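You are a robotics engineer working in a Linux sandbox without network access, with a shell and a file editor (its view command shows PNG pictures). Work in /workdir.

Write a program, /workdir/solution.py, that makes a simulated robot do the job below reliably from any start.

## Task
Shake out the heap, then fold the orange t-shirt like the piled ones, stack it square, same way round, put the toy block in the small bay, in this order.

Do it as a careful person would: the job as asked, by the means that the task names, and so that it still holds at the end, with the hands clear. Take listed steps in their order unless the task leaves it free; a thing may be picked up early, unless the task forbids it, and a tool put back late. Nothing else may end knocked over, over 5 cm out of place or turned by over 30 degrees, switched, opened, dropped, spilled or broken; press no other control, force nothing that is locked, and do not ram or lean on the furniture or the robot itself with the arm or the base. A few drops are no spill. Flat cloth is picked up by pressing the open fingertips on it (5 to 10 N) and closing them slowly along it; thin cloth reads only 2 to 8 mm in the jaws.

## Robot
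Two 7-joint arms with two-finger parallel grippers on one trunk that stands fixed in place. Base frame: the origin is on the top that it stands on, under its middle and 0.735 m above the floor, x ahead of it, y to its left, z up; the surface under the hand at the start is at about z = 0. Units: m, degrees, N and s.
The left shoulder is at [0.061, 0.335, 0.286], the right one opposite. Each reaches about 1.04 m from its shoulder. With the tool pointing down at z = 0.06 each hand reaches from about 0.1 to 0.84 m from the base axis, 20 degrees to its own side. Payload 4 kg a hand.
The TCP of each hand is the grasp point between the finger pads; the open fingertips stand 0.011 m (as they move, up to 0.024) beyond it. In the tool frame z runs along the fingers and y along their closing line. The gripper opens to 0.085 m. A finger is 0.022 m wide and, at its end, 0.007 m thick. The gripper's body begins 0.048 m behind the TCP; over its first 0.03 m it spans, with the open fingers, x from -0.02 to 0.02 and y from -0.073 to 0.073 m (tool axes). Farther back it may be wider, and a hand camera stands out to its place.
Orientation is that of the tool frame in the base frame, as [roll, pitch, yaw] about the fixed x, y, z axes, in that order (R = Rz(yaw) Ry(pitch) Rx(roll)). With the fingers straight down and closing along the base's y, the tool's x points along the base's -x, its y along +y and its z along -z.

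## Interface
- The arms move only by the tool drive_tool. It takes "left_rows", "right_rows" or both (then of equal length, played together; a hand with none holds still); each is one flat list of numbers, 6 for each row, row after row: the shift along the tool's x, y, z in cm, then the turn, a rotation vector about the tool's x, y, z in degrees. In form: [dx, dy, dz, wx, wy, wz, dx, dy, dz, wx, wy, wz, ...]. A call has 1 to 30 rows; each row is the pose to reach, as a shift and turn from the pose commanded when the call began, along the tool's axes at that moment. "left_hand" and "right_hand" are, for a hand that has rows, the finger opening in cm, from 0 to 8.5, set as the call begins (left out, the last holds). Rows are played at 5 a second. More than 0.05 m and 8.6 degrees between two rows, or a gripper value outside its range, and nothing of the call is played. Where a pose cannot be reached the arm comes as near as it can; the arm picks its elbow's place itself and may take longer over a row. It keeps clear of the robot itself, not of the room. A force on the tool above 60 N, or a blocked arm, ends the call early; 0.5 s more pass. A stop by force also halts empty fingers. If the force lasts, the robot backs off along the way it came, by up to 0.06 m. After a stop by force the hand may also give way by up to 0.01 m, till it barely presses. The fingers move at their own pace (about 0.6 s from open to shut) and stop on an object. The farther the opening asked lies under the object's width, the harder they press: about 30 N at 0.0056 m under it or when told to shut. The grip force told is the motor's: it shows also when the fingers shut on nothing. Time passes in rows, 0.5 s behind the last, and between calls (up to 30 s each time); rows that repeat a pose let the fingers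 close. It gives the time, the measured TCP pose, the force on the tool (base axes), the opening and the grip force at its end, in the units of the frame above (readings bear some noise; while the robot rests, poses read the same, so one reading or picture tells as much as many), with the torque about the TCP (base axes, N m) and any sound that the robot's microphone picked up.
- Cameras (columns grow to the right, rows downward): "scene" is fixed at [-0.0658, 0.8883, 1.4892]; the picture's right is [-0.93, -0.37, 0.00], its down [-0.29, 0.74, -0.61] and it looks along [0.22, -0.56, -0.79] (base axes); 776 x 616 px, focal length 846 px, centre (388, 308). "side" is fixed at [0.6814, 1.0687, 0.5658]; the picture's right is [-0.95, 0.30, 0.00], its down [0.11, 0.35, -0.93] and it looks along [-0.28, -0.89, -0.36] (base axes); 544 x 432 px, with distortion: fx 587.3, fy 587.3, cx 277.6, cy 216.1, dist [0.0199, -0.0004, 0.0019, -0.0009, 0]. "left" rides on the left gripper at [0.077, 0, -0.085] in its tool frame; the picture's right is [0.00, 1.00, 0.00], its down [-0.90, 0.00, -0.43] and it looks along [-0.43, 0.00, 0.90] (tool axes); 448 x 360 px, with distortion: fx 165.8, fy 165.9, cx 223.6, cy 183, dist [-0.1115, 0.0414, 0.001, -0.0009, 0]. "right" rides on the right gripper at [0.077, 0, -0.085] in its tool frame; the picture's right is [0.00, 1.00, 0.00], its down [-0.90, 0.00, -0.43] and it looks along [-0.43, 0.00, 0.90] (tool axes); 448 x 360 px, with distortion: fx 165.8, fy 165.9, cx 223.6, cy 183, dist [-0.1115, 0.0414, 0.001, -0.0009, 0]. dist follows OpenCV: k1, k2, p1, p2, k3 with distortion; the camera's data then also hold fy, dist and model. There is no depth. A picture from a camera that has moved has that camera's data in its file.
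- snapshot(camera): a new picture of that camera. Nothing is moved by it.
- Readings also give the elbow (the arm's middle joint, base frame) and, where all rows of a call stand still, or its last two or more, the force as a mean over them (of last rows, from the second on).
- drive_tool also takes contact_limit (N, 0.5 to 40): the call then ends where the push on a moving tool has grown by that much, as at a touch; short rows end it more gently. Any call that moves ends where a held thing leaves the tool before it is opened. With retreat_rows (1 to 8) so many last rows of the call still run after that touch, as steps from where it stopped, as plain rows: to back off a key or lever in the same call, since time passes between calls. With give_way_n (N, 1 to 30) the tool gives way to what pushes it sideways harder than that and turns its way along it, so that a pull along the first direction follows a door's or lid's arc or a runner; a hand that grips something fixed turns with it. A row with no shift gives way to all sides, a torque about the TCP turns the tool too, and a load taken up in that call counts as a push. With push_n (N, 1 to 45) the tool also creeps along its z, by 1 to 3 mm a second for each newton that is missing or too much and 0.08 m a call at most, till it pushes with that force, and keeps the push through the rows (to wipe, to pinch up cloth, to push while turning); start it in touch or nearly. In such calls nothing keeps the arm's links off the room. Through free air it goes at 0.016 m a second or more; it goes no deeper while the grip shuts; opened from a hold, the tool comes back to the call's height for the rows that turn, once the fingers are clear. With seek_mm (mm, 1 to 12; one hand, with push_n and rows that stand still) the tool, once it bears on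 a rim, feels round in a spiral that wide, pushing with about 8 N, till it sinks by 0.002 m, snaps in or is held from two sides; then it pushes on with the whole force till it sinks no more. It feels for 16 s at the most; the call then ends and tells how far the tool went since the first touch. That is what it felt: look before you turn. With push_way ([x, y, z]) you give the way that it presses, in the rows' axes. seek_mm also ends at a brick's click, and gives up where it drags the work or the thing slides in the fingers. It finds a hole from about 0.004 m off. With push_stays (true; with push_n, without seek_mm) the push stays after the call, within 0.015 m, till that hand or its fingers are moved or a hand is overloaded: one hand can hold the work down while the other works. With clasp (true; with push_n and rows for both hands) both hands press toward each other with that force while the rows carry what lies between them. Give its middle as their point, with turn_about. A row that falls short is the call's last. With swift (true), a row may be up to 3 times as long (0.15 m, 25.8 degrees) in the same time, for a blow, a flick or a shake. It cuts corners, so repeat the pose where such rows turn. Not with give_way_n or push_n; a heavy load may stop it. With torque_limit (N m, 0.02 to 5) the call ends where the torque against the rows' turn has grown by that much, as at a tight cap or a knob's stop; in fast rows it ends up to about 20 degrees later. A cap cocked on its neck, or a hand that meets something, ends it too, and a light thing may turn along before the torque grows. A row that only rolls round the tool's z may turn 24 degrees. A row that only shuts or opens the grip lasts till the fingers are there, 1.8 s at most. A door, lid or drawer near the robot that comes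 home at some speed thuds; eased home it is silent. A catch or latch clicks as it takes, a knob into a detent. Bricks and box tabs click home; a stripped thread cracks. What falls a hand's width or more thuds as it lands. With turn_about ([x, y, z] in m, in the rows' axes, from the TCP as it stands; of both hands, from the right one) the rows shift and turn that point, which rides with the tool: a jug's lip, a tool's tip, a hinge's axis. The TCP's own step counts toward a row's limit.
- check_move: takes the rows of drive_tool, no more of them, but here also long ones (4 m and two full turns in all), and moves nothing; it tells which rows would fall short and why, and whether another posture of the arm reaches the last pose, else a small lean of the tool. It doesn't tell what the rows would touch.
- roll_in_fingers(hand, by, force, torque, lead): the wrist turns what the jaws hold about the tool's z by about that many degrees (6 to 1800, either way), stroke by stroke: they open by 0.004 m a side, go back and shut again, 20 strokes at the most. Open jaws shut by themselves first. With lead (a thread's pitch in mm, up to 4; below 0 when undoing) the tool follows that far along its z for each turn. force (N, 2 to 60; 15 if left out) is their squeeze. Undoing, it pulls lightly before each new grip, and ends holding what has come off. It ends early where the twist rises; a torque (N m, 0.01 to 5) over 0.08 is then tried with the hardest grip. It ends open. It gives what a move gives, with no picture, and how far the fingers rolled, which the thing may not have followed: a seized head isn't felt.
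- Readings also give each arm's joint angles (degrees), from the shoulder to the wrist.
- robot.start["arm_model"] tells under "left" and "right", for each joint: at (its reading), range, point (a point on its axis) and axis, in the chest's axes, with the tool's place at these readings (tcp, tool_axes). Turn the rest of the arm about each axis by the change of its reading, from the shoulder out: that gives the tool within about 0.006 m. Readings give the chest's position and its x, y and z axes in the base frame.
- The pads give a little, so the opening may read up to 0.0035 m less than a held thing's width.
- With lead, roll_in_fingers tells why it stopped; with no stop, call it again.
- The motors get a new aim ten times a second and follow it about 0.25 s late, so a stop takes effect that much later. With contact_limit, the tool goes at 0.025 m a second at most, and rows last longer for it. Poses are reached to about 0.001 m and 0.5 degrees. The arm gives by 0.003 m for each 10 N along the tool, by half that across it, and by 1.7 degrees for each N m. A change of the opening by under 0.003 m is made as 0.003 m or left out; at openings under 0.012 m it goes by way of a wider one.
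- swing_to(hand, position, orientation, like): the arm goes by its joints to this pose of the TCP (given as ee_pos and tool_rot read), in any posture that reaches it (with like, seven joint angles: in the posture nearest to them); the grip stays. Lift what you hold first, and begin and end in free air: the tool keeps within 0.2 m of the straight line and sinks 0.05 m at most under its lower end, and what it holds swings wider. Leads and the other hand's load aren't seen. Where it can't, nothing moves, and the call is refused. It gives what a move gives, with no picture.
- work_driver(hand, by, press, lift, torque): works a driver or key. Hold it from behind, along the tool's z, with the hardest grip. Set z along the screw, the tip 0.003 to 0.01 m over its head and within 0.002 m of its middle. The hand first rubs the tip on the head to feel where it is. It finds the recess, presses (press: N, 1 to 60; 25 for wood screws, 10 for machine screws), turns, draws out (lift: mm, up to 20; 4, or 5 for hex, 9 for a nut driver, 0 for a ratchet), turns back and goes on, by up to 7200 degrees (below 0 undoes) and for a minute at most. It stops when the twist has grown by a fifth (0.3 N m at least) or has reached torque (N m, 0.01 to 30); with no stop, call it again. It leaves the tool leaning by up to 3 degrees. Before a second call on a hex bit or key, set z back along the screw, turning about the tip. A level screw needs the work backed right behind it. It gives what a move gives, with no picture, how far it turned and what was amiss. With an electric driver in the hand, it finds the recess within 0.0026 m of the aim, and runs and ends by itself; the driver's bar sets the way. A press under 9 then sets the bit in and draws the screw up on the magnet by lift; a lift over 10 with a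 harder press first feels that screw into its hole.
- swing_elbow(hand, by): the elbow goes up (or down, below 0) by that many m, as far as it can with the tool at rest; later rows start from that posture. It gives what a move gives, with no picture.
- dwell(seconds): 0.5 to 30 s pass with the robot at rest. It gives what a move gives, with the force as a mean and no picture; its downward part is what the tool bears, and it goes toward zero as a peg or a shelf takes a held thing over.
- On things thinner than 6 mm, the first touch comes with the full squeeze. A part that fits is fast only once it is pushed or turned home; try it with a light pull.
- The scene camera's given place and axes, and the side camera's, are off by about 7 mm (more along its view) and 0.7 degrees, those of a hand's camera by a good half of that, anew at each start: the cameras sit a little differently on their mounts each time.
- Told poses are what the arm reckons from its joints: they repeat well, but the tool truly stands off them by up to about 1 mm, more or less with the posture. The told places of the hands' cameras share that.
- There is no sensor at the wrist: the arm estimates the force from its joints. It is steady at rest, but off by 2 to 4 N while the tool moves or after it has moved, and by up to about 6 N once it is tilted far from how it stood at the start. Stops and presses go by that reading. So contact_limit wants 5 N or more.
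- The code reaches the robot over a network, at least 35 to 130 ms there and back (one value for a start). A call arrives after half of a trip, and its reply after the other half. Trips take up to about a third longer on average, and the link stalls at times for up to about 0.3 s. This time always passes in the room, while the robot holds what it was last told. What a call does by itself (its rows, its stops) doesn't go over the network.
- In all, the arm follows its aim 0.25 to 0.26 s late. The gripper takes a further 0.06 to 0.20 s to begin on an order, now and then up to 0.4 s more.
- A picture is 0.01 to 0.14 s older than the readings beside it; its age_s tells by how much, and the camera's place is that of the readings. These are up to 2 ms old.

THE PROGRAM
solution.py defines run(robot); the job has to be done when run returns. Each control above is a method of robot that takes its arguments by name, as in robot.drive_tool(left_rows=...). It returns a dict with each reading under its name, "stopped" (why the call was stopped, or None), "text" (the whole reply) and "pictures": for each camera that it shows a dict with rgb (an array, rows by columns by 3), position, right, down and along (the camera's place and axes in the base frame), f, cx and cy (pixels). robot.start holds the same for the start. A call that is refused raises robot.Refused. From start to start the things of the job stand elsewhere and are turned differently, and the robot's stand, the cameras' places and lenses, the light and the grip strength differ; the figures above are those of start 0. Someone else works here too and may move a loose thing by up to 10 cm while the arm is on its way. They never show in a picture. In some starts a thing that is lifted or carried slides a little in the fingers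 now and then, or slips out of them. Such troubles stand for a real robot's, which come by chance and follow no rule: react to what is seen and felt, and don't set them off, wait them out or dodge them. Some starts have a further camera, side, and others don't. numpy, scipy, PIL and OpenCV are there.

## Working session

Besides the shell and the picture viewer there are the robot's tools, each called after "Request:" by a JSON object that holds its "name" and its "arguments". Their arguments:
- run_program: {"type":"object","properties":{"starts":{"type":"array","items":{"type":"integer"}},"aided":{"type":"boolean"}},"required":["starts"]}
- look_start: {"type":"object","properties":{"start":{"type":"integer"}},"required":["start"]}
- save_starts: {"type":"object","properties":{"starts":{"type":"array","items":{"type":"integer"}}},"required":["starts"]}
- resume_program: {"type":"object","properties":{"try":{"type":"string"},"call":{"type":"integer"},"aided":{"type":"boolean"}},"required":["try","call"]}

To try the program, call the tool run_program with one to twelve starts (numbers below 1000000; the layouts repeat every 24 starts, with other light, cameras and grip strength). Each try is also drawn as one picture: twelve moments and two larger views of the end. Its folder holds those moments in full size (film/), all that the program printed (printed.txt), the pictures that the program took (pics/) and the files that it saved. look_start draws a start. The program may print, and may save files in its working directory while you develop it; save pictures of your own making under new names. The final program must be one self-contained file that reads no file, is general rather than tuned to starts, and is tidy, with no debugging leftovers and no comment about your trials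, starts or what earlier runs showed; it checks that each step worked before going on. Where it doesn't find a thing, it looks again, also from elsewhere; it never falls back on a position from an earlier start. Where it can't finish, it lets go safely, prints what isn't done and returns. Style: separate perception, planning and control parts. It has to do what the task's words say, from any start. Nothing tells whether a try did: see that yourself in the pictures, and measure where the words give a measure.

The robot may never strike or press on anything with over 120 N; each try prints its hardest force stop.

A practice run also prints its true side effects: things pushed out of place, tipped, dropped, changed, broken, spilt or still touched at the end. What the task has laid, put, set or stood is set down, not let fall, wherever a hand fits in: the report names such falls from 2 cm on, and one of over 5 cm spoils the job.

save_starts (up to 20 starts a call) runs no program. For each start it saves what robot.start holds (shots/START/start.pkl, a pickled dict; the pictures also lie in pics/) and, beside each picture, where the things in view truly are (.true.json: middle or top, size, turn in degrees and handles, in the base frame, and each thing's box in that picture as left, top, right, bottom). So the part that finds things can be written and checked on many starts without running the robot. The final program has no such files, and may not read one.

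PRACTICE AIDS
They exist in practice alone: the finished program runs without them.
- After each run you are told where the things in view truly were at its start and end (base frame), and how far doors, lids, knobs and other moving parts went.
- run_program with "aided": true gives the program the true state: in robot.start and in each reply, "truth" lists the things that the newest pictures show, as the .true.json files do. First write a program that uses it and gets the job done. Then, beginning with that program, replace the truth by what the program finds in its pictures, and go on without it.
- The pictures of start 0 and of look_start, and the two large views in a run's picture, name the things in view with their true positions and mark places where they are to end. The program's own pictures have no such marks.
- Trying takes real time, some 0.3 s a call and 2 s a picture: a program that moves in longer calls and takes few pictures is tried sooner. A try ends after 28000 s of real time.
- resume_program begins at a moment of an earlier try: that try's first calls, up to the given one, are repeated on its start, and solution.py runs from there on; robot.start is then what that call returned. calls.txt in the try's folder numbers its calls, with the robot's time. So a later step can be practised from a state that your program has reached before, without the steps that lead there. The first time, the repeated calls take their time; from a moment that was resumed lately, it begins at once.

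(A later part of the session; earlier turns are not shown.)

```bash
cd /workdir && cat src/c_plan.py
```

```text
# ---------------------------------------------------------------- planning

# A pose is (x, y, z, heading, lean x, lean y): the lowest point of the shut fingertips, the side
# that the hand's camera is on, and how far the fingers point off the vertical in x and y.
SHOULDER = {"left": np.array([0.061, 0.335, 0.286]), "right": np.array([0.061, -0.335, 0.286])}
UPPER_ARM, FOREARM, WRIST_TO_TIP, TCP_TO_TIP = 0.4208, 0.3143, 0.3335, 0.024
HAND_BALLS = np.array([(0, 0, -0.01, 0.022), (0, 0, -0.048, 0.028), (0, 0.043, -0.085, 0.022), (0, -0.043, -0.085, 0.022),
                       (0, 0, -0.105, 0.05), (0, 0, -0.165, 0.045), (0, 0, -0.225, 0.045), (0, 0, -0.28, 0.047),
                       (0.085, 0, -0.122, 0.028), (0.06, 0, -0.185, 0.04), (0, 0, -WRIST_TO_TIP, 0.058)])
RADII = np.r_[HAND_BALLS[:, 3], 0.045, 0.045, 0.045, 0.06, 0.047, 0.047, 0.047, 0.047]
BERTH = (RADII + 0.015 * (np.arange(len(RADII)) >= len(HAND_BALLS) - 1)).astype(np.float32)
SWAY = 0.035 * np.r_[np.zeros(len(HAND_BALLS)), 0.25, 0.5, 0.75, 1, 0.8, 0.6, 0.4, 0.2]
STAND_BALLS = np.array([(0, 0, 0.03, 0.06), (0, 0.04, 0.08, 0.05), (0, -0.04, 0.08, 0.05)]
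                       + [(0, 0, z, 0.035) for z in np.arange(0.15, 0.8, 0.07)]
                       + [(0.061, y, z, 0.065) for y in (0.335, -0.335) for z in (0.03, 0.11, 0.2, 0.29)])
SHELF_DEPTH, SHELF_UNDERSIDE, POLE_RADIUS = 0.185, 0.42, 0.06
BLOCK_GRIP, BLOCK_HOVER, BAY_FLOOR, BAY_INSET = 0.016, 0.13, 0.005, 0.041
LOOKOUTS = ((0.4, 0.05), (0.33, 0.3), (0.36, -0.18), (0.25, 0.12))
LEANS = np.array(list(itertools.product(range(-60, 61, 10), repeat=2)), float)
LEANS = LEANS[np.linalg.norm(LEANS, axis=1) <= 66]

Way = namedtuple("Way", "place z heading lean firm", defaults=((0, 0), (0, 0)))
Way.__doc__ = "A pose to pass, the lean it would like, and how firm that wish is across and along the closing line."
Beat = namedtuple("Beat", "ways grip pace hands", defaults=(None, 0.045, HANDS))
Beat.__doc__ = "Ways by hand, the finger opening set as it begins, the length of a row, and the hands at work."
SWIFT, FEEL, PRESS = 0.14, 0.008, -0.002
LEVEL, RIGID, MOST_STRAIN = (0, 40), (200, 200), 80
HANG_WIDTH = 0.45


def tool_axes(poses):
    flat = poses.reshape(-1, 6)
    yaw = np.radians(flat[:, 3])
    upright = np.zeros((len(flat), 3, 3))
    upright[:, 0, 0], upright[:, 1, 0] = np.cos(yaw), np.sin(yaw)
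    upright[:, 0, 1], upright[:, 1, 1], upright[:, 2, 2] = np.sin(yaw), -np.cos(yaw), -1
    lean = Rotation.from_rotvec(np.c_[flat[:, 5], -flat[:, 4], np.zeros(len(flat))], degrees=True)
    return (lean.as_matrix() @ upright).reshape(poses.shape[:-1] + (3, 3))


def fingertip(poses, axes):
    lift = 0.011 * abs(axes[..., 2, 0]) + 0.004 * abs(axes[..., 2, 1])
    return poses[..., :3] + lift[..., None] * (0, 0, 1)


def normalised(vectors):
    return vectors / np.maximum(np.linalg.norm(vectors, axis=-1, keepdims=True), 1e-9)


def elbow_up_joints(hand, tcp, axes):
    """The arm's seven joint angles for a pose of its tool, with the elbow as high as it goes."""
    reach = tcp - (WRIST_TO_TIP - TCP_TO_TIP) * axes[:, 2] - SHOULDER[hand]
    span = min(np.linalg.norm(reach), UPPER_ARM + FOREARM - 1e-3)
    slope, inner, elbow = np.degrees(np.arccos([
        normalised(reach)[2], (UPPER_ARM ** 2 + span ** 2 - FOREARM ** 2) / (2 * UPPER_ARM * span),
        (span ** 2 - UPPER_ARM ** 2 - FOREARM ** 2) / (2 * UPPER_ARM * FOREARM)]))
    forearm = Rotation.from_euler("ZY", [heading_of(reach), slope - inner + elbow], degrees=True)
    roll, pitch, spin = (forearm.inv() * Rotation.from_matrix(axes)).as_euler("ZYZ", degrees=True)
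    if abs(roll) > 90:
        roll, pitch, spin = wrap(roll + 180), -pitch, spin + 180
    side = SIDE[hand]
    return np.array([-side * heading_of(reach), slope - inner, 0, elbow, side * roll, pitch, wrap(side * spin + 180)])


def gaps(balls, radii, others, other_radii):
    """The least distance between two sets of balls."""
    squares = ((balls ** 2).sum(-1)[..., :, None] + (others ** 2).sum(-1)[..., None, :]
               - 2 * balls @ np.swapaxes(others, -1, -2))
    return (np.sqrt(np.maximum(squares, 0)) - (radii[:, None] + other_radii)).min((-1, -2))


def penalty(shortfall):
    return (np.maximum(shortfall, 0) / 0.005) ** 2


class Room:
    """What the arms keep clear of: the back wall with its shelf, the side wall, the stand and loose things."""

    def __init__(self, wall, reached):
        self.wall, self.things = wall, {}
        self.side_wall = wall.local(SHOULDER["right"])[1] - 0.09
        self.widen(reached, 0.1)

    def widen(self, points, spare):
        """The side wall is at least this far beyond things that stand in the room."""
        self.side_wall = min(self.side_wall, self.wall.local(points)[..., 1].min() - spare)

    def note(self, name, box, height):
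        """Fill a thing of this height with balls."""
        counts = [max(1, round(size / 0.06)) for size in (box.length, box.width)]
        self.things[name] = [(*box.at((i + 0.5) / counts[0] * box.length - box.length / 2,
                                      (k + 0.5) / counts[1] * box.width - box.width / 2), height - 0.028, 0.035)
                             for i in range(counts[0]) for k in range(counts[1])]

    def forget(self, *names):
        self.things = {name: balls for name, balls in self.things.items() if name not in names}

    def posture(self, hand, poses):
        """The balls that fill the arm in these poses, elbow up, and how hard each pose is to take."""
        axes = tool_axes(poses)
        grip = fingertip(poses, axes)[..., None, :] + HAND_BALLS[:, :3] @ np.swapaxes(axes, -1, -2)
        shoulder, wrist = SHOULDER[hand], grip[..., -1, :]
        span = np.linalg.norm(wrist - shoulder, axis=-1)
        toward = normalised(wrist - shoulder)
        held = np.clip(span, 0.243, UPPER_ARM + FOREARM - 1e-3)[..., None]
        along = (UPPER_ARM ** 2 - FOREARM ** 2 + held ** 2) / (2 * held)
        across = normalised(np.cross((0, 0, 1), toward))
        elbow = shoulder + along * toward + np.sqrt(UPPER_ARM ** 2 - along ** 2) * np.cross(toward, across)
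        links = [wrist + (elbow - wrist) * t for t in (0.25, 0.5, 0.75, 1)]
        links += [elbow + (shoulder - elbow) * t for t in (0.2, 0.4, 0.6, 0.8)]
        balls = np.concatenate([grip, np.stack(links, -2)], -2).astype(np.float32)

        forearm = normalised(wrist - elbow)
        bend = np.degrees(np.arccos(np.clip((forearm * axes[..., 2]).sum(-1), -1, 1)))
        hinge = np.cross(forearm, axes[..., 2])
        forward = (hinge * across).sum(-1)
        hinge = hinge * np.sign(forward)[..., None] + 0.1 * across
        roll = np.degrees(np.arctan2(abs((hinge * axes[..., 0]).sum(-1)), -(hinge * axes[..., 1]).sum(-1)))
        bearing = np.degrees(np.arctan2(toward[..., 1], toward[..., 0]))
        overhead = ((elbow - shoulder) * np.cross(across, (0, 0, 1))).sum(-1)
        strain = (penalty(span - 0.712) + penalty(0.275 - span) + penalty((bend - 108) / 500)
                  + penalty((roll - 160) / 2000) + penalty((abs(poses[..., 3] - bearing) - 170) / 2000)
                  + penalty((0.05 - overhead) / 15) + penalty((15 - bend) / 1000) + penalty(-forward / 17))

        ahead, left = np.moveaxis(self.wall.local(balls), -1, 0)
        ahead, height = ahead + abs(across[..., :2] @ self.wall.axes[0])[..., None] * SWAY, balls[..., 2]
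        shelf = np.hypot(np.maximum(-SHELF_DEPTH - ahead, 0), np.maximum(SHELF_UNDERSIDE - height, 0))
        strain += 2 * penalty((0.015 + RADII - shelf).max(-1)) + penalty((ahead + RADII + 0.035).max(-1))
        strain += 2 * penalty((self.side_wall + RADII - left).max(-1))
        strain += penalty((0.015 + RADII - height)[..., 2:].max(-1))
        strain += penalty((POLE_RADIUS + RADII - np.linalg.norm(balls[..., :2], axis=-1))[..., len(HAND_BALLS):].max(-1))
        fixed = np.vstack([STAND_BALLS, *self.things.values()]).astype(np.float32)
        count = len(HAND_BALLS)
        return balls, strain + penalty(0.012 - gaps(balls[..., :count, :], RADII[:count], fixed[:, :3], fixed[:, 3]))


def cheapest_chain(costs, leans):
    """One lean for each way, so that their costs and the changes between them add up to the least."""
    total, back = costs[0], []
    for before, after, cost in zip(leans, leans[1:], costs[1:]):
        change = (before ** 2).sum(1)[:, None] + (after ** 2).sum(1) - 2 * before @ after.T
        steps = total[:, None] + change / 22 ** 2 + np.maximum(change - 28 ** 2, 0) / 10
        back.append(steps.argmin(0))
        total = steps.min(0) + cost
    chain = [total.argmin()]
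    for choice in reversed(back):
        chain.append(choice[chain[-1]])
    return np.array(chain[::-1]), total.min()


def choose_leans(room, ways, start=None):
    """Poses for both hands' lists of ways, with their cost and the worst strain on the way."""
    poses, balls, strain, wish = {}, {}, {}, {}
    for hand in HANDS:
        wanted = np.array([(*way.place, way.z, way.heading, *way.lean) for way in ways[hand]])
        poses[hand] = np.repeat(wanted[:, None], len(LEANS), 1)
        poses[hand][..., 4:] += LEANS @ np.array([Frame((0, 0), way.heading).axes for way in ways[hand]])
        balls[hand], strain[hand] = room.posture(hand, poses[hand])
        wish[hand] = (LEANS ** 2).sum(1) / 35 ** 2 + np.array([way.firm for way in ways[hand]]) @ (LEANS.T / 10) ** 2
        if start:
            wish[hand][0] += ((poses[hand][0, :, 4:] - start[hand][4:]) ** 2).sum(1) / 22 ** 2
    every, results = np.arange(len(ways["left"])), []
    for first, second in (HANDS, HANDS[::-1]):
        chain = {first: cheapest_chain(strain[first] + wish[first], poses[first][..., 4:])[0]}
        own = {}
        for hand, other in ((second, first), (first, second), (second, first)):
            near = penalty(0.02 - gaps(balls[hand], BERTH, balls[other][every, chain[other]][:, None], BERTH))
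            chain[hand], total = cheapest_chain(strain[hand] + wish[hand] + near, poses[hand][..., 4:])
            meeting = near[every, chain[hand]]
            own[hand] = total - meeting.sum()
        worst = (meeting + sum(strain[hand][every, chain[hand]] for hand in HANDS)).max()
        results.append((sum(own.values()) + meeting.sum(), worst,
                        {hand: poses[hand][every, chain[hand]] for hand in HANDS}))
        if meeting.sum() == 0:
            break
    return min(results, key=lambda result: result[0])


def subdivided(beats, start):
    """The beats, cut so short that the arms are clear between them if they are clear at each."""
    last = {hand: Way(pose[:2], pose[2], pose[3], pose[4:]) for hand, pose in start.items()}
    for beat in beats:
        ways, hands = {**last, **beat.ways}, tuple(beat.ways)
        ends = {hand: [np.r_[way.place, way.z, way.heading, way.lean] for way in (last[hand], ways[hand])]
                for hand in HANDS}
        length = max(max(np.linalg.norm((b - a)[:3]) / 0.09, abs(b - a)[3] / 40) for a, b in ends.values())
        count = 1 if beat.pace == SWIFT else max(1, math.ceil(length))
        for k in range(1, count):
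            between = {hand: a + (b - a) * k / count for hand, (a, b) in ends.items()}
            yield Beat({hand: Way(p[:2], p[2], p[3], p[4:], min(last[hand].firm, ways[hand].firm))
                        for hand, p in between.items()}, beat.grip if k == 1 else None, beat.pace, hands)
        yield Beat(ways, beat.grip if count == 1 else None, beat.pace, hands)
        last = ways


def plan_motions(room, choices, start, equals):
    """Of several lists of beats, those that are clear, the best first, with a pose in the place of each way.

    The choices come in groups of so many equals, and each group is a makeshift for the one before it.
    """
    results = []
    for rank, beats in enumerate(choices):
        beats = list(subdivided(beats, start))
        cost, worst, poses = choose_leans(room, {hand: [beat.ways[hand] for beat in beats] for hand in HANDS}, start)
        motion = [beat._replace(ways={hand: poses[hand][k] for hand in HANDS}) for k, beat in enumerate(beats)]
        results.append((cost + 2 * (rank % equals) + 25 * (rank // equals) ** 2, worst, motion))
    results.sort(key=lambda result: result[0])
    return [motion for _, worst, motion in results if worst < min(results[0][1] + 15, MOST_STRAIN)]


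def both(make, grip=None, pace=0.045):
    """A beat whose ways differ only by the side, +1 for the left hand and -1 for the right."""
    return Beat({hand: make(SIDE[hand]) for hand in HANDS}, grip, pace)


def pinch(ways, opening, hover=0.07):
    """Come down on the cloth with open fingers and shut them."""
    def above(rise):
        return {hand: way._replace(z=way.z + rise, firm=LEVEL if rise < 0.02 else (0, 0)) for hand, way in ways.items()}
    return [Beat(above(hover), opening), Beat(above(0.025)), Beat(above(0.007)), Beat(above(0)), Beat(above(0), 0)]


def overview(middle, heading):
    """Both cameras over a place, each on its own side."""
    return [[both(lambda s: Way(frame.at(0, s * 0.115), height, frame.heading + 90 * s, -8 * s * frame.axes[1]), 0.02)]
            for height in (0.33, 0.28) for frame in (Frame(middle, heading), Frame(middle, 0.4 * heading))]


def camera_over(hand, place, heading, height):
    """One camera straight above a place, with its hand to one side or the other."""
    return [[Beat({hand: Way(place - 0.077 * unit(turn), height, turn, firm=(3, 0))}, 0.02)]
            for turn in (heading + 90 * SIDE[hand], heading - 90 * SIDE[hand])]


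def either_way_round(left, right):
    """Headings for both hands, and the same grips with one hand or the other turned half round."""
    return [dict(zip(HANDS, pair)) for pair in ((left, right), (left - 180, right), (left, right + 180))]


def shake_out(corners, laid):
    """Take the heap by its sleeves, stretch and shake it, and draw it out on the table, chest down."""
    across = heading_of(corners["left"] - corners["right"]) + 2
    outward = unit(across - 47)

    def beats(flips):
        ways = {hand: Way(Frame(corners[hand], across).at(ahead, left), PRESS, across + turn + flips[hand], lean * unit(across + turn))
                for hand, (ahead, left, turn, lean, _) in TUNE["heap"].items()}
        beside = {hand: way._replace(place=way.place + 0.03 * SIDE[hand] * outward) for hand, way in ways.items()}
        return ([Beat({hand: way._replace(z=z) for hand, way in beside.items()}) for z in (0.14, 0.065)]
                + pinch(ways, 0.038, hover=0.045) + [Beat({hand: way._replace(z=0.05) for hand, way in ways.items()})]
                + hang_and_lay(laid, {hand: TUNE["heap"][hand][4] + flips[hand] for hand in HANDS}))
    return [beats(flips) for flips in either_way_round(0, 0)[:2]]


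def shake_again(sleeves, laid, tray):
    """Take a shirt that lies badly by its cuffs, or farther in where the tray is near, and shake and lay it anew."""
    grips, half, heading = {}, HANG_WIDTH / 2, sleeves.frame.heading
    for hand in HANDS:
        cuff = Frame(sleeves.tips[hand], heading)
        inset = min((0, 0.015, 0.03, 0.045), key=lambda inset: tray.contains(cuff.at(0.008, -SIDE[hand] * inset), 0.025))
        grips[hand] = cuff.at(0.008, -SIDE[hand] * (0.014 + inset))
        half -= inset / 2

    def beats(turns):
        ways = {hand: Way(grips[hand], PRESS, heading + turns[hand]) for hand in HANDS}
        return (pinch(ways, 0.05) + [Beat({hand: way._replace(z=0.05) for hand, way in ways.items()})]
                + hang_and_lay(laid, turns, half))
    return [beats(turns) for turns in either_way_round(90, -90)]


def hang_and_lay(laid, turns, taut=HANG_WIDTH / 2):
    frame = Frame(laid.at(-0.125, 0.03), laid.heading + 4)

    def held(ahead, z, lean, half=taut, grip=None, pace=0.045):
        return Beat({hand: Way(frame.at(ahead, SIDE[hand] * half), z, frame.heading + turns[hand], lean * frame.axes[0])
                     for hand in HANDS}, grip, pace)
    shake = [(-0.03, 0.43), (-0.1, 0.35), (-0.03, 0.43), (-0.08, 0.36), (0.0, 0.35),
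             (0.06, 0.335), (0.11, 0.32), (0.14, 0.305), (0.14, 0.305)]
    return ([held(0.0, 0.18, 15, half=0.17), held(-0.07, 0.38, 15)]
            + [held(ahead, z, 20, pace=SWIFT) for ahead, z in shake]
            + [held(-0.12, 0.036, 5), held(-0.16, 0.011, 0), held(-0.16, 0.012, 0, grip=0.04), held(-0.16, 0.013, 0),
               held(-0.16, 0.010, 0, half=taut + 0.04), held(-0.16, 0.07, 0, half=taut + 0.04)])


def arc(start, end, z_start, z_end, rise, count=6):
    """Places and heights on a half ellipse."""
    turns = np.linspace(0, math.pi, count + 1)[1:]
    return [(start + (end - start) * (1 - math.cos(turn)) / 2,
             z_start + (z_end - z_start) * turn / math.pi + rise * math.sin(turn)) for turn in turns]


def turn_over(grips, ends, headings, press, land, rise, stroke, tilt=0, end_lean=15, opening=0.035, end_headings=None):
    """Pinch an edge with both hands, swing it over to the ends, and stroke it flat while letting go."""
    onward = normalised(sum(ends[hand] - grips[hand] for hand in HANDS))
    beats = pinch({hand: Way(grips[hand], press, headings[hand], tilt * onward) for hand in HANDS}, opening)
    paths = {hand: arc(grips[hand], ends[hand], press + 0.006, land, rise[hand]) for hand in HANDS}
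    turns = {hand: np.linspace(headings[hand], (end_headings or headings)[hand], 6) for hand in HANDS}
    for k, lean in enumerate(np.linspace(tilt + 5, -end_lean, 6)):
        beats.append(Beat({hand: Way(*paths[hand][k], turns[hand][k], lean * onward) for hand in HANDS}))
    for k, (length, lift) in enumerate(stroke):
        beats.append(Beat({hand: Way(ends[hand] + length * onward, land + lift, turns[hand][-1], -end_lean * onward,
                                     (0, 0.5 if lift < 0.02 else 0)) for hand in HANDS}, 0.02 if k == 0 else None, 0.03))
    return beats


FOLD_WIDTH, DRAWN, SHOULDER_LINE = 0.165, 0.045, 0.384
SHIRT_RIM = ((0.02, 0), (0.02, 0.08), (0.02, 0.16), (-0.07, 0.18), (-0.14, 0.16), (-0.21, 0.2), (-0.3, 0.25),
             (-0.355, 0.255), (-0.42, 0.16), (-0.465, 0.115), (-0.475, 0.06), (-0.46, 0))
HANDS_RIM = ((-0.22, 0.27), (-0.26, 0.28), (-0.3, 0.3), (-0.265, -0.26))
STROKE = ((0, 0), (0.002, 0), (0.026, 0.004), (0.036, 0.05))
TUNE = dict(heap={"left": (-0.011, -0.012, -41, 15, 125), "right": (0.007, -0.022, -114, 20, -90)},
            flap=(0.006, 0, 0.016, 0.028), drawn=0.045, creases={1: (0.093, 0.080), -1: (0.091, 0.067)}, side_slack=0.016,
            side_stroke=((0, 0), (0.002, 0), (0.015, 0.014), (0.02, 0.05)), half_over=0.006,
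            carry_land=0.010, carry_lean=15, carry_stroke=((0, 0), (0.002, 0), (0.02, 0.012), (0.03, 0.05)))


def crosswise(heading, ease):
    """Headings with which the fingers close along a heading, with the hand that turns farthest eased by so much."""
    eased = "left" if heading > 0 else "right"
    return {hand: heading + SIDE[hand] * (90 - ease * (hand == eased)) for hand in HANDS}


def open_collar(shirt, seams):
    """Turn back the shoulders, which lie folded over onto the shirt's back, and draw the shirt smooth."""
    press, tilt, inset, opening = TUNE["flap"]
    grips = {hand: seams[hand] - inset * shirt.axes[0] for hand in HANDS}
    ends = {hand: shirt.at(inset - SHOULDER_LINE - TUNE["drawn"], SHOULDER_GRIP * SIDE[hand]) for hand in HANDS}
    rise = {hand: 0.3 * np.linalg.norm(ends[hand] - grips[hand]) for hand in HANDS}
    return [turn_over(grips, ends, headings, press, 0.005, rise, STROKE, tilt, 10, opening)
            for headings in either_way_round(shirt.heading + 90, shirt.heading - 90)]


def close_collar(sleeves):
    """Fold the shoulders over onto the back, so that they hang on that side when the cuffs are lifted."""
    places = {hand: (sleeves.back(SHOULDER_GRIP * SIDE[hand]), SHOULDER_GRIP * SIDE[hand]) for hand in HANDS}
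    grips = {hand: sleeves.frame.at(ahead + 0.009, left) for hand, (ahead, left) in places.items()}
    ends = {hand: sleeves.frame.at(0.08, left) for hand, (_, left) in places.items()}
    return [turn_over(grips, ends, headings, PRESS, 0.01, dict.fromkeys(HANDS, 0.06), STROKE)
            for headings in either_way_round(sleeves.frame.heading + 90, sleeves.frame.heading - 90)]


def in_turns(beats, first, second, aside):
    """The same turning over, but the second hand waits with its cloth lifted till the first is done and aside."""
    together, rest = beats[:7], beats[7:]
    return (together + [beat._replace(ways={first: beat.ways[first]}) for beat in rest] + [Beat({first: aside})]
            + [beat._replace(ways={second: beat.ways[second]}) for beat in rest])


def fold_side(shirt, sign, hem, waist, cuff):
    """Fold one side with its sleeve over the back. Either hand may take the hem; where the arms would meet
    they take turns, and a cuff that lies too near something is taken farther in."""
    start, end = (shirt.at(ahead, waist + sign * (kept - BODY_WIDTH / 2)) for ahead, kept in zip((0, -0.33), TUNE["creases"][sign]))
    crease = Frame(start, heading_of(start - end))

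    def beats(inset, taking_turns, hands, turn):
        def by_hand(pair):
            return dict(zip(hands, pair))
        corners = crease.local([shirt.at(-0.022, hem), shirt.at(cuff[0], cuff[1] - sign * inset)])
        grips = [crease.at(ahead, left - sign * 0.004) for ahead, left in corners]
        ends = [crease.at(ahead, sign * min(TUNE["side_slack"] - sign * left, sign * left)) for ahead, left in corners]
        plan = turn_over(by_hand(grips), by_hand(ends), by_hand((shirt.heading, shirt.heading + turn)),
                         PRESS, 0.009, by_hand(0.62 * abs(corners[:, 1])), TUNE["side_stroke"], end_lean=20)
        aside = Way(shirt.at(-0.25, 0.35 * SIDE[hands[0]]), 0.2, shirt.heading)
        return in_turns(plan, *hands, aside) if taking_turns else plan
    return [beats(*manner, hands, turn) for manner in ((0, False), (0, True), (0.045, False))
            for hands in (HANDS, HANDS[::-1]) for turn in (0, -25, 25)]


def fold_in_half(strip, shoulders):
    """Bring the shoulders of the strip over onto its hem."""
    grips = {hand: strip.at(ahead + 0.009, left) for hand, (ahead, left) in shoulders.items()}
    ends = {hand: strip.at(strip.length / 2 + TUNE["half_over"] - 0.016, left) for hand, (_, left) in shoulders.items()}
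    return [turn_over(grips, ends, crosswise(strip.heading, first), PRESS + 0.001, 0.014, dict.fromkeys(HANDS, 0.14), STROKE,
                      tilt=7, end_headings=crosswise(strip.heading, last)) for first, last in ((0, 0), (20, -15), (20, 0), (40, 0))]


def stack(packet, corners, pile, base):
    """Take the folded shirt by its fold, carry it hanging and draw it out on the pile."""
    hang, land = packet.length - 0.005, PILE_TOP + TUNE["carry_land"]
    goal = Frame(pile.at(0.002, 0.004), pile.heading)

    def beats(headings):
        def held(frame, ahead, z, lean, grip=None, pace=0.04, firm=(0, 0)):
            return Beat({hand: Way(frame.at(corners[hand][0] + 0.008 + ahead, corners[hand][1]), z,
                                   headings[hand] + wrap(frame.heading - packet.heading), lean * frame.axes[0], firm)
                         for hand in HANDS}, grip, pace)
        plan = pinch(held(packet, 0, base + 0.003, 12).ways, 0.04)
        plan += [held(packet, 0.01, base + 0.04, 8), held(packet, 0.3 * hang, base + 0.55 * hang, 5),
                 held(packet, 0.7 * hang, base + hang, 0), held(packet, 0.7 * hang, PILE_TOP + hang + 0.04, 0),
                 held(goal, hang + 0.02, PILE_TOP + hang + 0.04, -10), held(goal, hang + 0.03, PILE_TOP + hang - 0.01, -10)]
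        plan += [held(goal, ahead * hang, land + up * hang, TUNE["carry_lean"] * (1 - up), pace=0.03, firm=(0, 0.5 * (up < 0.2)))
                 for ahead, up in ((0.9, 0.8), (0.6, 0.62), (0.35, 0.38), (0.14, 0.16), (0.04, 0.04))]
        return plan + [held(goal, 0.012 - length, land + lift, TUNE["carry_lean"], 0.025 if k == 0 else None, 0.03,
                            (0, 1 if lift < 0.02 else 0)) for k, (length, lift) in enumerate(TUNE["carry_stroke"])]
    return [beats(crosswise(packet.heading, ease)) for ease in (0, 20, 40)]


def bearing(hand, place):
    return heading_of(place - SHOULDER[hand][:2])


def short_of(place, heading, lean, distance):
    """The place and height that lie this far back along a leaning hand."""
    return place - distance * math.sin(math.radians(lean)) * unit(heading), distance * math.cos(math.radians(lean))


def block_hold(room, hand, places):
    """The cost, lean and headings of the easiest hold on the block that suits its start and its goal."""
    holds = []
    for lean in (0, -12, 12, -24, 24, -36, 36):
        cost, headings = (lean / 20) ** 2, []
        for place, approach in zip(places, (BLOCK_HOVER, 0)):
            turns = wrap(place.heading - bearing(hand, place.origin) + np.arange(0, 360, 90))
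            poses = np.array([[(*point, BLOCK_GRIP + z, heading, *lean * unit(heading)) for point, z in (
                (place.origin, 0), (place.origin, 0.06), short_of(place.origin, heading, lean, approach))]
                for heading in turns + bearing(hand, place.origin)])
            costs = room.posture(hand, poses)[1].sum(1) + (turns / 120) ** 2
            cost += costs.min()
            headings.append(poses[costs.argmin(), 0, 3])
        holds.append((cost, lean, headings))
    return min(holds)


def move_block(hand, block, route, floor, lean, headings):
    """Stand over the block, pick it up, carry it low along a route and set it down on a floor at its end."""
    def held(place, z, heading, grip=None, pace=0.04, firm=RIGID):
        return Beat({hand: Way(place, BLOCK_GRIP + z, heading, lean * unit(heading), firm)}, grip, pace)
    first, last = headings
    return ([held(*short_of(block.origin, first, lean, BLOCK_HOVER), first, 0.075),
             held(*short_of(block.origin, first, lean, 0.05), first),
             held(block.origin, 0, first, pace=FEEL), held(block.origin, 0, first, 0), held(block.origin, 0.025, first),
             held(block.origin, 0.04, first, firm=(0, 0))]
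            + [held(place, 0.04, last, firm=(0, 0)) for place in route]
            + [held(route[-1], 0.035, last), held(route[-1], floor - 0.002, last, pace=FEEL),
               held(route[-1], floor, last, 0.054), held(route[-1], floor + 0.001, last), held(route[-1], 0.07, last)])


def with_other_aside(room, hand, choices):
    """The same motions of one hand, after the other has gone to one of the places where it can wait."""
    other = HANDS[hand == "left"]
    across = max(room.wall.local(SHOULDER[other])[1] + 0.2 * SIDE[other], room.side_wall + 0.08)
    return [[Beat({other: Way(room.wall.at(ahead, across), 0.26, room.wall.heading)})] + beats
            for ahead in (-0.42, -0.3) for beats in choices]


def key_cost(room, choices):
    """The cost of the easiest of these motions, judged by a few of its beats."""
    costs = []
    for beats in choices:
        keys = [beat for k, beat in enumerate(beats[:0:-1]) if beat.grip is not None or k % 2 == 0][::-1]
        costs.append(choose_leans(room, {hand: [beat.ways[hand] for beat in keys] for hand in HANDS})[0])
    return min(costs)


def choose_work_place(room, clearance):
    """Where to lay the shirt: on bare table, and where the two arms get through every fold with ease."""
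    rim = np.array([(ahead, s * left) for s in (1, -1) for ahead, left in SHIRT_RIM] + list(HANDS_RIM))
    inside = np.array([(ahead, left) for ahead in np.arange(-0.42, 0, 0.04) for left in np.arange(-0.24, 0.25, 0.04)
                       if abs(left) < np.interp(-ahead, *(np.array(SHIRT_RIM[2:-1]) * (-1, 1)).T)])

    def crowding(laid):
        outer, inner = (clearance[TABLE_GRID.index(laid.origin + points @ laid.axes)] for points in (rim, inside))
        return (np.maximum(0.04 - outer, 0) ** 2).sum() / 0.006 ** 2 + 100 * ((outer == 0).sum() + (inner < 0.008).sum())

    def effort(laid):
        shirt = Frame(laid.at(-DRAWN), laid.heading)
        strip, packet = (Box(shirt.at(middle), shirt.heading, length, FOLD_WIDTH) for middle, length in ((-0.2, 0.4), (-0.09, 0.2)))
        seams = {hand: laid.at(-0.195, 0.02 + SHOULDER_GRIP * SIDE[hand]) for hand in HANDS}
        steps = [[hang_and_lay(laid, turns) for turns in either_way_round(*(TUNE["heap"][hand][4] for hand in HANDS))[:2]],
                 open_collar(laid, seams),
                 fold_in_half(strip, {hand: (-0.2, 0.06 * SIDE[hand]) for hand in HANDS}),
                 [beats[:8] for beats in stack(packet, {hand: (-0.1, 0.064 * SIDE[hand]) for hand in HANDS}, packet, 0)]]
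        steps += [fold_side(shirt, sign, sign * BODY_WIDTH / 2, sign * BODY_WIDTH / 2, (-0.315, sign * 0.245))[:6:3] for sign in (1, -1)]
        return crowding(laid) + sum(key_cost(room, choices) for choices in steps)

    def shirt_at(place):
        return Frame(Frame(place[:2], place[2]).at(0.21), place[2])
    places = np.array(list(itertools.product(np.arange(0.28, 0.57, 0.02), np.arange(-0.2, 0.45, 0.02), range(-30, 61, 6))))
    crowded = np.array([crowding(shirt_at(place)) for place in places])
    tried = []
    for k in np.argsort(crowded + np.abs(places - (0.44, 0, 20)) @ (10, 3, 0.02)):
        if len(tried) == 30:
            break
        if all(np.linalg.norm((places[k] - place) / (0.05, 0.06, 14)) > 1 for _, place in tried):
            tried.append((effort(shirt_at(places[k])), places[k]))
    cost, place = min(tried, key=lambda item: item[0])
    for step in np.vstack([np.diag((0.02, 0.025, 6)), -np.diag((0.02, 0.025, 6))] * 2):
        cost, place = min((cost, place), (effort(shirt_at(place + step)), place + step), key=lambda item: item[0])
    return shirt_at(place)
```

```bash
cd /workdir && cat src/d_ctl.py src/e_job.py
```

```text
# ----------------------------------------------------------------- control

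def distance(places, axes, place, axis):
    """How far poses lie from one pose, with ten degrees counting as 12 mm."""
    turns = Rotation.from_matrix(axis.T @ axes).magnitude()
    return np.hypot(np.linalg.norm(places - place, axis=1), 0.07 * turns)


class Arms:
    """Plays planned motions on the robot and keeps its latest readings."""

    ROWS_A_CALL, SPARE_CALLS = 10, 8
    FIRM_HOLD, THICKEST_CLOTH, DRIFT = 0.0014, 0.014, 0.05

    def __init__(self, robot):
        self.robot, self.reading = robot, robot.start
        self.pose, self.aim, self.holding = {}, {}, ()
        for hand in HANDS:
            heading = bearing(hand, self.measured(hand)[0][:2]) - SIDE[hand] * self.joints(hand)[6]
            self.pose[hand] = np.array([0, 0, 0, heading, 0, 0])
        self.adopt_measured()
        self.offsets = {hand: mount_offset(View(robot.start["pictures"][hand], self.opening(hand)), *self.measured(hand))
                        for hand in HANDS}

    def measured(self, hand):
        return (np.array(self.reading[hand + "_ee_pos"], float),
                Rotation.from_euler("xyz", self.reading[hand + "_tool_rot"], degrees=True).as_matrix())

    def joints(self, hand):
        return self.reading[hand + "_joint angles"]

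    def opening(self, hand):
        return self.reading[hand + "_grip_width"]

    def view(self, camera, reply=None):
        picture = (reply or self.robot.snapshot(camera=camera))["pictures"][camera]
        return View(picture, self.opening(camera), self.offsets[camera]) if camera in HANDS else View(picture)

    def adopt_measured(self, hands=HANDS):
        """Go on from where the hands really are."""
        for hand in hands:
            tcp, axes = self.aim[hand] = self.measured(hand)
            lean = normalised(axes[:2, 2]) * math.degrees(math.acos(min(1, -axes[2, 2])))
            pose = np.r_[tcp + TCP_TO_TIP * axes[:, 2], self.pose[hand][3], lean]
            turn = tool_axes(pose).T @ axes
            pose[3] -= heading_of(turn[:2, 0])
            pose[2] -= fingertip(pose, axes)[2] - pose[2]
            self.pose[hand] = pose

    def raise_elbows(self, untangle=False):
        """The plans count on the elbows being up; on their own they drift sideways, and a wrist may flip over."""
        for hand in HANDS:
            tcp, axes = self.aim[hand]
            usual = np.clip(elbow_up_joints(hand, tcp, axes), -172, 172)
            drift = Frame(SHOULDER[hand], -SIDE[hand] * usual[0]).local(self.reading[hand + "_elbow"])[1]
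            tangled = abs(usual - self.joints(hand)).max() > 70
            if (untangle and tangled) or (abs(drift) > self.DRIFT and not tangled and self.pose[hand][2] > 0.035):
                with contextlib.suppress(self.robot.Refused):
                    self.reading = self.robot.swing_to(hand=hand, position=tcp.tolist(), like=usual.tolist(),
                                                       orientation=Rotation.from_matrix(axes).as_euler("xyz", degrees=True).tolist())
            elif abs(drift) > 2 * self.DRIFT and self.pose[hand][2] > 0.035:
                with contextlib.suppress(self.robot.Refused):
                    self.reading = self.robot.swing_elbow(hand=hand, by=0.2)
                    self.aim[hand] = self.measured(hand)

    def encode(self, rows):
        """Pairs of poses as the robot's rows, and as each tool's places and axes."""
        arguments, aims = {}, {}
        for hand in HANDS:
            poses = np.array([row[hand] for row in rows])
            axes = tool_axes(poses)
            tcp = fingertip(poses, axes) - TCP_TO_TIP * axes[:, :, 2]
            origin, frame = self.aim[hand]
            turns = Rotation.from_matrix(frame.T @ axes).as_rotvec(degrees=True)
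            arguments[hand + "_rows"] = np.c_[100 * (tcp - origin) @ frame, turns].round(4).ravel().tolist()
            aims[hand] = tcp, axes
        return arguments, aims

    def can_follow(self, motion):
        """Whether the robot, by its own reckoning, gets through a motion from where it stands."""
        keys = np.unique(np.linspace(0, len(motion) - 1, 30).round().astype(int))
        with contextlib.suppress(self.robot.Refused):
            return "short by" not in self.robot.check_move(**self.encode([motion[k].ways for k in keys])[0])["text"]
        return False

    def drive(self, rows, **options):
        """Pass these pairs of poses in one call. Returns how many lie behind: an arm may balk on the way."""
        arguments, aims = self.encode(rows)
        self.reading = self.robot.drive_tool(**arguments, **options)
        misses = np.max([distance(*aims[hand], *self.measured(hand)) for hand in HANDS], axis=0)
        stopped, astray = self.reading["stopped"], misses[-1] > 0.016
        balked = not stopped and (astray or "short by" in self.reading["text"])
        last = misses.argmin() if balked else len(rows) - 1
        for hand in HANDS:
            self.pose[hand], self.aim[hand] = rows[last][hand], (aims[hand][0][last], aims[hand][1][last])
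        if stopped or balked:
            self.adopt_measured()
        if (stopped and (astray or "contact_limit" not in options)) or misses[last] > 0.045:
            raise Setback(stopped or "a hand fell short of its path")
        return last + 1

    def rows(self, motion):
        """The beats, cut into rows that are short enough for the robot."""
        rows, last = [], self.pose
        for beat in motion:
            turn = 24 if beat.pace == SWIFT else 8
            changes = {hand: beat.ways[hand] - last[hand] for hand in HANDS}
            count = max(max(np.linalg.norm(change[:3]) / beat.pace, np.linalg.norm(change[3:]) * 1.15 / turn)
                        for change in changes.values())
            count = max(1, math.ceil(count - 1e-6))
            rows += [beat._replace(ways={hand: last[hand] + changes[hand] * (k + 1) / count for hand in HANDS})
                     for k in range(count)]
            last = beat.ways
        return rows

    def follow(self, motion, flying, elbows_up, **options):
        """Go through beats of one manner in several calls, watching the elbows and what the hands hold."""
        most = 14 if "swift" in options else self.ROWS_A_CALL
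        for _ in range(len(self.rows(motion)) // most + self.SPARE_CALLS):
            if elbows_up and not flying:
                self.raise_elbows()
            rows = self.rows(motion)
            count = math.ceil(len(rows) / math.ceil(len(rows) / most))
            motion = rows[self.drive([row.ways for row in rows[:count]], **options):]
            flying = "swift" in options
            if self.empty(self.holding):
                raise Setback("what was held has slipped out of the fingers")
            if self.reading["stopped"] or not motion:
                return
        raise Setback("an arm cannot follow its path")

    def set_grip(self, hands, opening, sink=0.0):
        row = {hand: self.pose[hand] - (0, 0, sink * (hand in hands), 0, 0, 0) for hand in HANDS}
        self.drive([row], **{hand + "_hand": 100 * opening for hand in hands})

    def empty(self, hands, least=0.0005):
        return [hand for hand in hands if self.opening(hand) < least]

    def shut(self, hands, opening):
        """Shut the fingers; those that get too little for a firm hold try again a little lower."""
        self.set_grip(hands, 0)
        for _ in range(3):
            missed = self.empty(hands, self.FIRM_HOLD)
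            if missed and opening < 0.06:
                self.set_grip(missed, opening, sink=-0.008)
                self.set_grip(missed, opening, sink=0.0095)
                self.set_grip(missed, 0)
        if self.empty(hands, self.FIRM_HOLD):
            raise Setback("the fingers got no firm hold")
        if opening < 0.06 and max(map(self.opening, hands)) > self.THICKEST_CLOTH:
            raise Setback("the fingers have caught something other than cloth")
        self.holding = hands

    def play(self, motion, elbows_up=True):
        """Go through the beats in runs of the same grip and manner, watching what the hands hold."""
        def manner(beat):
            return {"swift": True} if beat.pace == SWIFT else {"contact_limit": 8} if beat.pace == FEEL else {}
        runs, opening, flying, floor = [], 0, False, {}
        for beat in motion:
            if runs and beat.grip is None and runs[-1][0].grip != 0 and manner(beat) == manner(runs[-1][0]):
                runs[-1].append(beat)
            else:
                runs.append([beat])
        for run in runs:
            options, hands = manner(run[0]), run[0].hands
            if run[0].grip == 0:
                self.shut(hands, opening)
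                continue
            if run[0].grip:
                opening, self.holding = run[0].grip, [hand for hand in self.holding if hand not in hands]
                options.update({hand + "_hand": 100 * opening for hand in hands})
            for beat, (hand, height) in itertools.product(run, floor.items()):
                beat.ways[hand][2] = max(beat.ways[hand][2], height)
            self.follow(run, flying, elbows_up, **options)
            flying = "swift" in options
            floor = {hand: self.pose[hand][2] for hand in hands if self.reading["stopped"]}

    def let_go(self):
        """Set down whatever is still held, open the fingers and lift the hands clear."""
        def shift(heights, **beat):
            poses = {hand: np.r_[pose[:2], heights.get(hand, pose[2]), pose[3:]] for hand, pose in self.pose.items()}
            with contextlib.suppress(Setback, self.robot.Refused):
                self.play([Beat(poses, **beat)])
        held, self.holding = [hand for hand in self.holding if not self.empty([hand])], ()
        if held:
            shift({hand: min(self.pose[hand][2], 0.1) for hand in held})
            shift({hand: min(self.pose[hand][2], BLOCK_GRIP) for hand in held}, pace=FEEL)
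        shift({}, grip=max(0.03, *(min(self.opening(hand) + 0.015, 0.08) for hand in HANDS)))
        shift({hand: max(self.pose[hand][2], 0.12) for hand in HANDS})

# --------------------------------------------------------------------- job

class Job:
    """The steps in their order. Each has a check by eye and is repeated while the check fails."""

    def __init__(self, robot):
        self.arms, self.troubles = Arms(robot), (Setback, robot.Refused)
        self.cameras = list(robot.start["pictures"])
        self.first_views = [self.arms.view(camera, robot.start) for camera in self.cameras]
        self.room = self.views = self.laid = self.place = self.sleeves = self.shirt = self.folded = None
        self.pile = self.tray = self.block = None
        self.on_pile = self.in_bay = False

    def steps(self):
        return [("finding the things", self.is_surveyed, self.survey, 3),
                ("shaking out the shirt", self.is_spread, self.spread, 12),
                ("folding its sides", self.is_narrow, self.fold_side, 5),
                ("folding it in half", self.is_halved, self.fold_in_half, 3),
                ("stacking it", self.is_stacked, self.stack, 3),
                ("putting the block in the small bay", self.is_tidy, self.put_block_away, 9)]

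    def persist(self, check, act, tries):
        """Returns why the step is not done, or None."""
        reason = None
        for tries_left in range(tries, -1, -1):
            try:
                if check():
                    return None
                if tries_left:
                    reason = "it does not look right"
                    act()
            except self.troubles as trouble:
                reason, self.views = str(trouble), None
                self.arms.let_go()
        return reason

    def plan(self, choices, equals):
        motions = plan_motions(self.room, choices, self.arms.pose, equals)
        if not motions:
            raise Setback("the arms have no clear way")
        self.views = None
        return motions

    def move(self, choices):
        self.arms.play(self.plan(choices, len(choices))[0])

    def fold(self, choices, equals=1):
        """Play the first choice that the arms get through in one flow, without stops to raise the elbows."""
        motions = self.plan(choices, equals)
        smooth = next(filter(self.arms.can_follow, motions), None)
        self.arms.play(smooth or motions[0], elbows_up=smooth is None)

    def look(self, frame):
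        """Both hands' views from above a place; they stay good until something is moved."""
        if self.views is None:
            self.move(overview(frame.origin, frame.heading))
            self.arms.raise_elbows(untangle=True)
            self.views = {hand: self.arms.view(hand) for hand in HANDS}
        return self.views

    def look_closely(self, hand, frame, height, alone=False):
        choices = camera_over(hand, frame.origin, frame.heading, height)
        self.move(with_other_aside(self.room, hand, choices) if alone else choices)
        self.arms.raise_elbows(untangle=True)
        return self.arms.view(hand)

    def search(self, name, find, views=()):
        """Find a thing in these views, or else in new ones from other places over the table."""
        thing = find(views)
        for place in LOOKOUTS:
            if thing is None:
                with contextlib.suppress(Setback):
                    self.move(overview(np.array(place), self.room.wall.heading))
                thing = find([self.arms.view(camera) for camera in self.cameras])
        return found(thing, name)

    def search_block(self, views=()):
        return self.search("block", lambda views: find_block(views, self.room.wall, self.tray), views)

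    def over_shirt(self, views, heading):
        """The place from which to look down on the shirt, no nearer to the wall than the shelf allows."""
        ahead, left = self.room.wall.local(self.search("shirt", lambda views: spot(views, ORANGE, TABLE_GREY), views))
        return Frame(self.room.wall.at(min(ahead, -0.3), left), heading)

    def see_shirt(self, height):
        place = self.over_shirt(self.look(self.place).values(), self.place.heading)
        if np.linalg.norm(place.origin - self.place.origin) > 0.1:
            self.place, self.views = place, None
        return cloth_outline(self.look(self.place).values(), self.place.origin, height)

    def see_pile(self, views=()):
        place = None if self.pile is None else self.pile.origin
        for _ in range(3):
            if place is None:
                place = self.search("pile", lambda views: spot(views, TEAL, TRAY_WOOD), views)
            self.room.widen(place, 0.16)
            view = self.look_closely("right", Frame(place, self.room.wall.heading), 0.3)
            pile, place, views = find_pile(view), None, [view]
            if pile:
                self.pile, self.tray = pile, find_tray(view, pile)
                self.room.widen(self.tray.corners(), 0.045)
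                return view
        raise Setback("the pile is not in sight")

    def is_surveyed(self):
        return self.laid is not None

    def survey(self):
        self.arms.raise_elbows(untangle=True)
        views, right_hand = self.first_views, self.arms.pose["right"][:2]
        self.room = Room(find_back_wall(views) or Frame((0.75, 0), 0), right_hand)
        self.place = self.over_shirt(views, self.room.wall.heading)
        views = views + list(self.look(self.place).values())
        cloth = found(find_cloth(self.views.values(), TABLE_GRID, 0.005), "heap")
        self.room = Room(self.search("back wall", find_back_wall, views), right_hand)
        self.block = self.search_block(views)
        views.append(self.see_pile(views))
        self.room.note("block", self.block, BLOCK_SIZE)
        self.room.note("tray", self.tray, TRAY_RIM)
        self.room.note("pile", self.pile, PILE_TOP)
        solids = [self.tray, self.block, Box((0, 0), 0, 0.14, 0.18)] + [Box(SHOULDER[hand], 0, 0.1, 0.1) for hand in HANDS]
        self.laid = choose_work_place(self.room, free_room([view for view in views if view.on_hand], cloth, solids))

    def is_spread(self):
        outline, self.shirt = self.see_shirt(0.004), None
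        self.sleeves = Sleeves(outline, self.laid.heading)
        with contextlib.suppress(Setback):
            self.shirt = Spread(outline, self.laid.heading)
        if not (self.shirt and self.sleeves.apart and self.shirt.is_even(self.sleeves, 0.37)):
            return False
        self.place = Frame(self.shirt.frame.at(-0.21), self.shirt.frame.heading)
        return True

    def spread(self):
        """Do the next thing that the shirt needs to come to lie flat, by how it lies now."""
        if self.sleeves.apart and self.sleeves.shoulders_out:
            self.fold(close_collar(self.sleeves), 3)
            self.sleeves, self.shirt = Sleeves(self.see_shirt(0.004), self.laid.heading), None
        seams = self.shirt and self.shirt.is_even(self.sleeves, 0.24) and find_seams(self.views, self.shirt.top)
        near, self.place = self.place.origin, Frame(self.laid.at(-0.19), self.laid.heading)
        if not self.sleeves.apart:
            self.move(shake_out(find_sleeves(self.views, near, self.room.wall.heading), self.laid))
        elif seams:
            self.fold(open_collar(self.shirt.frame, seams), 3)
        else:
            self.move(shake_again(self.sleeves, self.laid, self.tray))

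    def unfolded_sides(self):
        return [sign for sign in (1, -1)
                if max(sign * self.shirt.cuff(sign)[1], sign * self.shirt.side(sign, -0.025)) > FOLD_WIDTH / 2 + 0.045]

    def is_narrow(self):
        self.shirt = Shape(self.see_shirt(0.006), self.shirt.frame)
        return not self.unfolded_sides()

    def fold_side(self):
        shirt, sign = self.shirt, self.unfolded_sides()[0]
        self.fold(fold_side(shirt.frame, sign, shirt.side(sign, -0.025), shirt.side(sign, -0.1), shirt.cuff(sign)), 6)

    def see_folded(self, outline, heading):
        self.folded = Shape(outline, fitted_box(outline, heading))
        return self.folded.frame

    def back_corners(self, inset):
        """Where to pinch the back end of the folded shirt, near its two sides."""
        sides = {hand: self.folded.side(SIDE[hand], 0.035 - self.folded.frame.length / 2) - SIDE[hand] * inset for hand in HANDS}
        return {hand: (self.folded.back(left), left) for hand, left in sides.items()}

    def is_halved(self):
        return self.see_folded(self.see_shirt(0.012), self.place.heading).length < 0.26

    def fold_in_half(self):
        strip = self.folded.frame
        self.place = Frame(strip.at(0.1), strip.heading)
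        self.fold(fold_in_half(strip, self.back_corners(0.017)), 2)

    def is_stacked(self):
        if not self.on_pile:
            return False
        view = self.look_closely("right", self.pile, 0.3, alone=True)
        self.tray = find_tray(view, self.pile)
        packet = self.see_folded(cloth_outline([view], self.pile.origin, PILE_TOP + 0.012), self.pile.heading)
        return np.linalg.norm(packet.origin - self.pile.origin) < 0.022 and abs(wrap(packet.heading - self.pile.heading)) < 10

    def stack(self):
        if not (self.folded.frame.length < 0.26 if self.on_pile else self.is_halved()):
            raise Setback("the folded shirt has come undone")
        if not self.on_pile:
            self.see_pile()
        self.room.forget("pile")
        self.fold(stack(self.folded.frame, self.back_corners(0.024), self.pile, PILE_TOP * self.on_pile))
        self.on_pile = True
        self.room.note("pile", self.pile, PILE_TOP + 0.025)

    def bay(self):
        return Frame(self.tray.at(self.tray.length / 2 - BAY_INSET), self.tray.heading)

    def is_tidy(self):
        if self.in_bay:
            self.in_bay = block_is_in(self.look_closely("right", self.bay(), 0.2, alone=True), self.bay())
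        return self.in_bay

    def block_stays(self, view, leeway):
        """Whether the block is where it was thought to be; either way it is then known anew."""
        before, self.block = self.block, self.search_block([view])
        return np.linalg.norm(self.block.origin - before.origin) < leeway

    def put_block_away(self):
        self.room.forget("block", "tray")
        bay = self.bay()
        cost, hand = min((block_hold(self.room, hand, [self.block, bay])[0], hand) for hand in HANDS)
        side = np.sign(bay.local(self.block.origin)[1])
        target, route, floor = bay, [bay.at(0, 0.19 * side), bay.origin], BAY_FLOOR
        if cost > 12 and np.linalg.norm(self.block.origin - self.place.origin) > 0.1:
            target, route, floor = self.place, [self.place.origin], 0.0
            hand = min(HANDS, key=lambda hand: block_hold(self.room, hand, [self.block, target])[0])
        above = Frame(self.block.origin, bearing(hand, self.block.origin))
        if not self.block_stays(self.look_closely(hand, above, 0.14, alone=True), 0.04):
            return
        for _ in range(2):
            beats = move_block(hand, self.block, route, floor, *block_hold(self.room, hand, [self.block, target])[1:])
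            self.move(with_other_aside(self.room, hand, [beats[:1]]))
            if self.block_stays(self.arms.view(hand), 0.012):
                self.in_bay = target is bay
                self.move(with_other_aside(self.room, hand, [beats]))
                self.block = target
                return


def found(thing, name):
    if thing is None:
        raise Setback(f"the {name} is not in sight")
    return thing


def run(robot):
    job = Job(robot)
    steps = job.steps()
    for number, (name, check, act, tries) in enumerate(steps):
        reason = job.persist(check, act, tries)
        if reason:
            print(f"Stopped at {name}: {reason}. Not done:", "; ".join(step[0] for step in steps[number:]))
            return
    print("The shirt is folded and stacked, and the block is in the small bay.")
```

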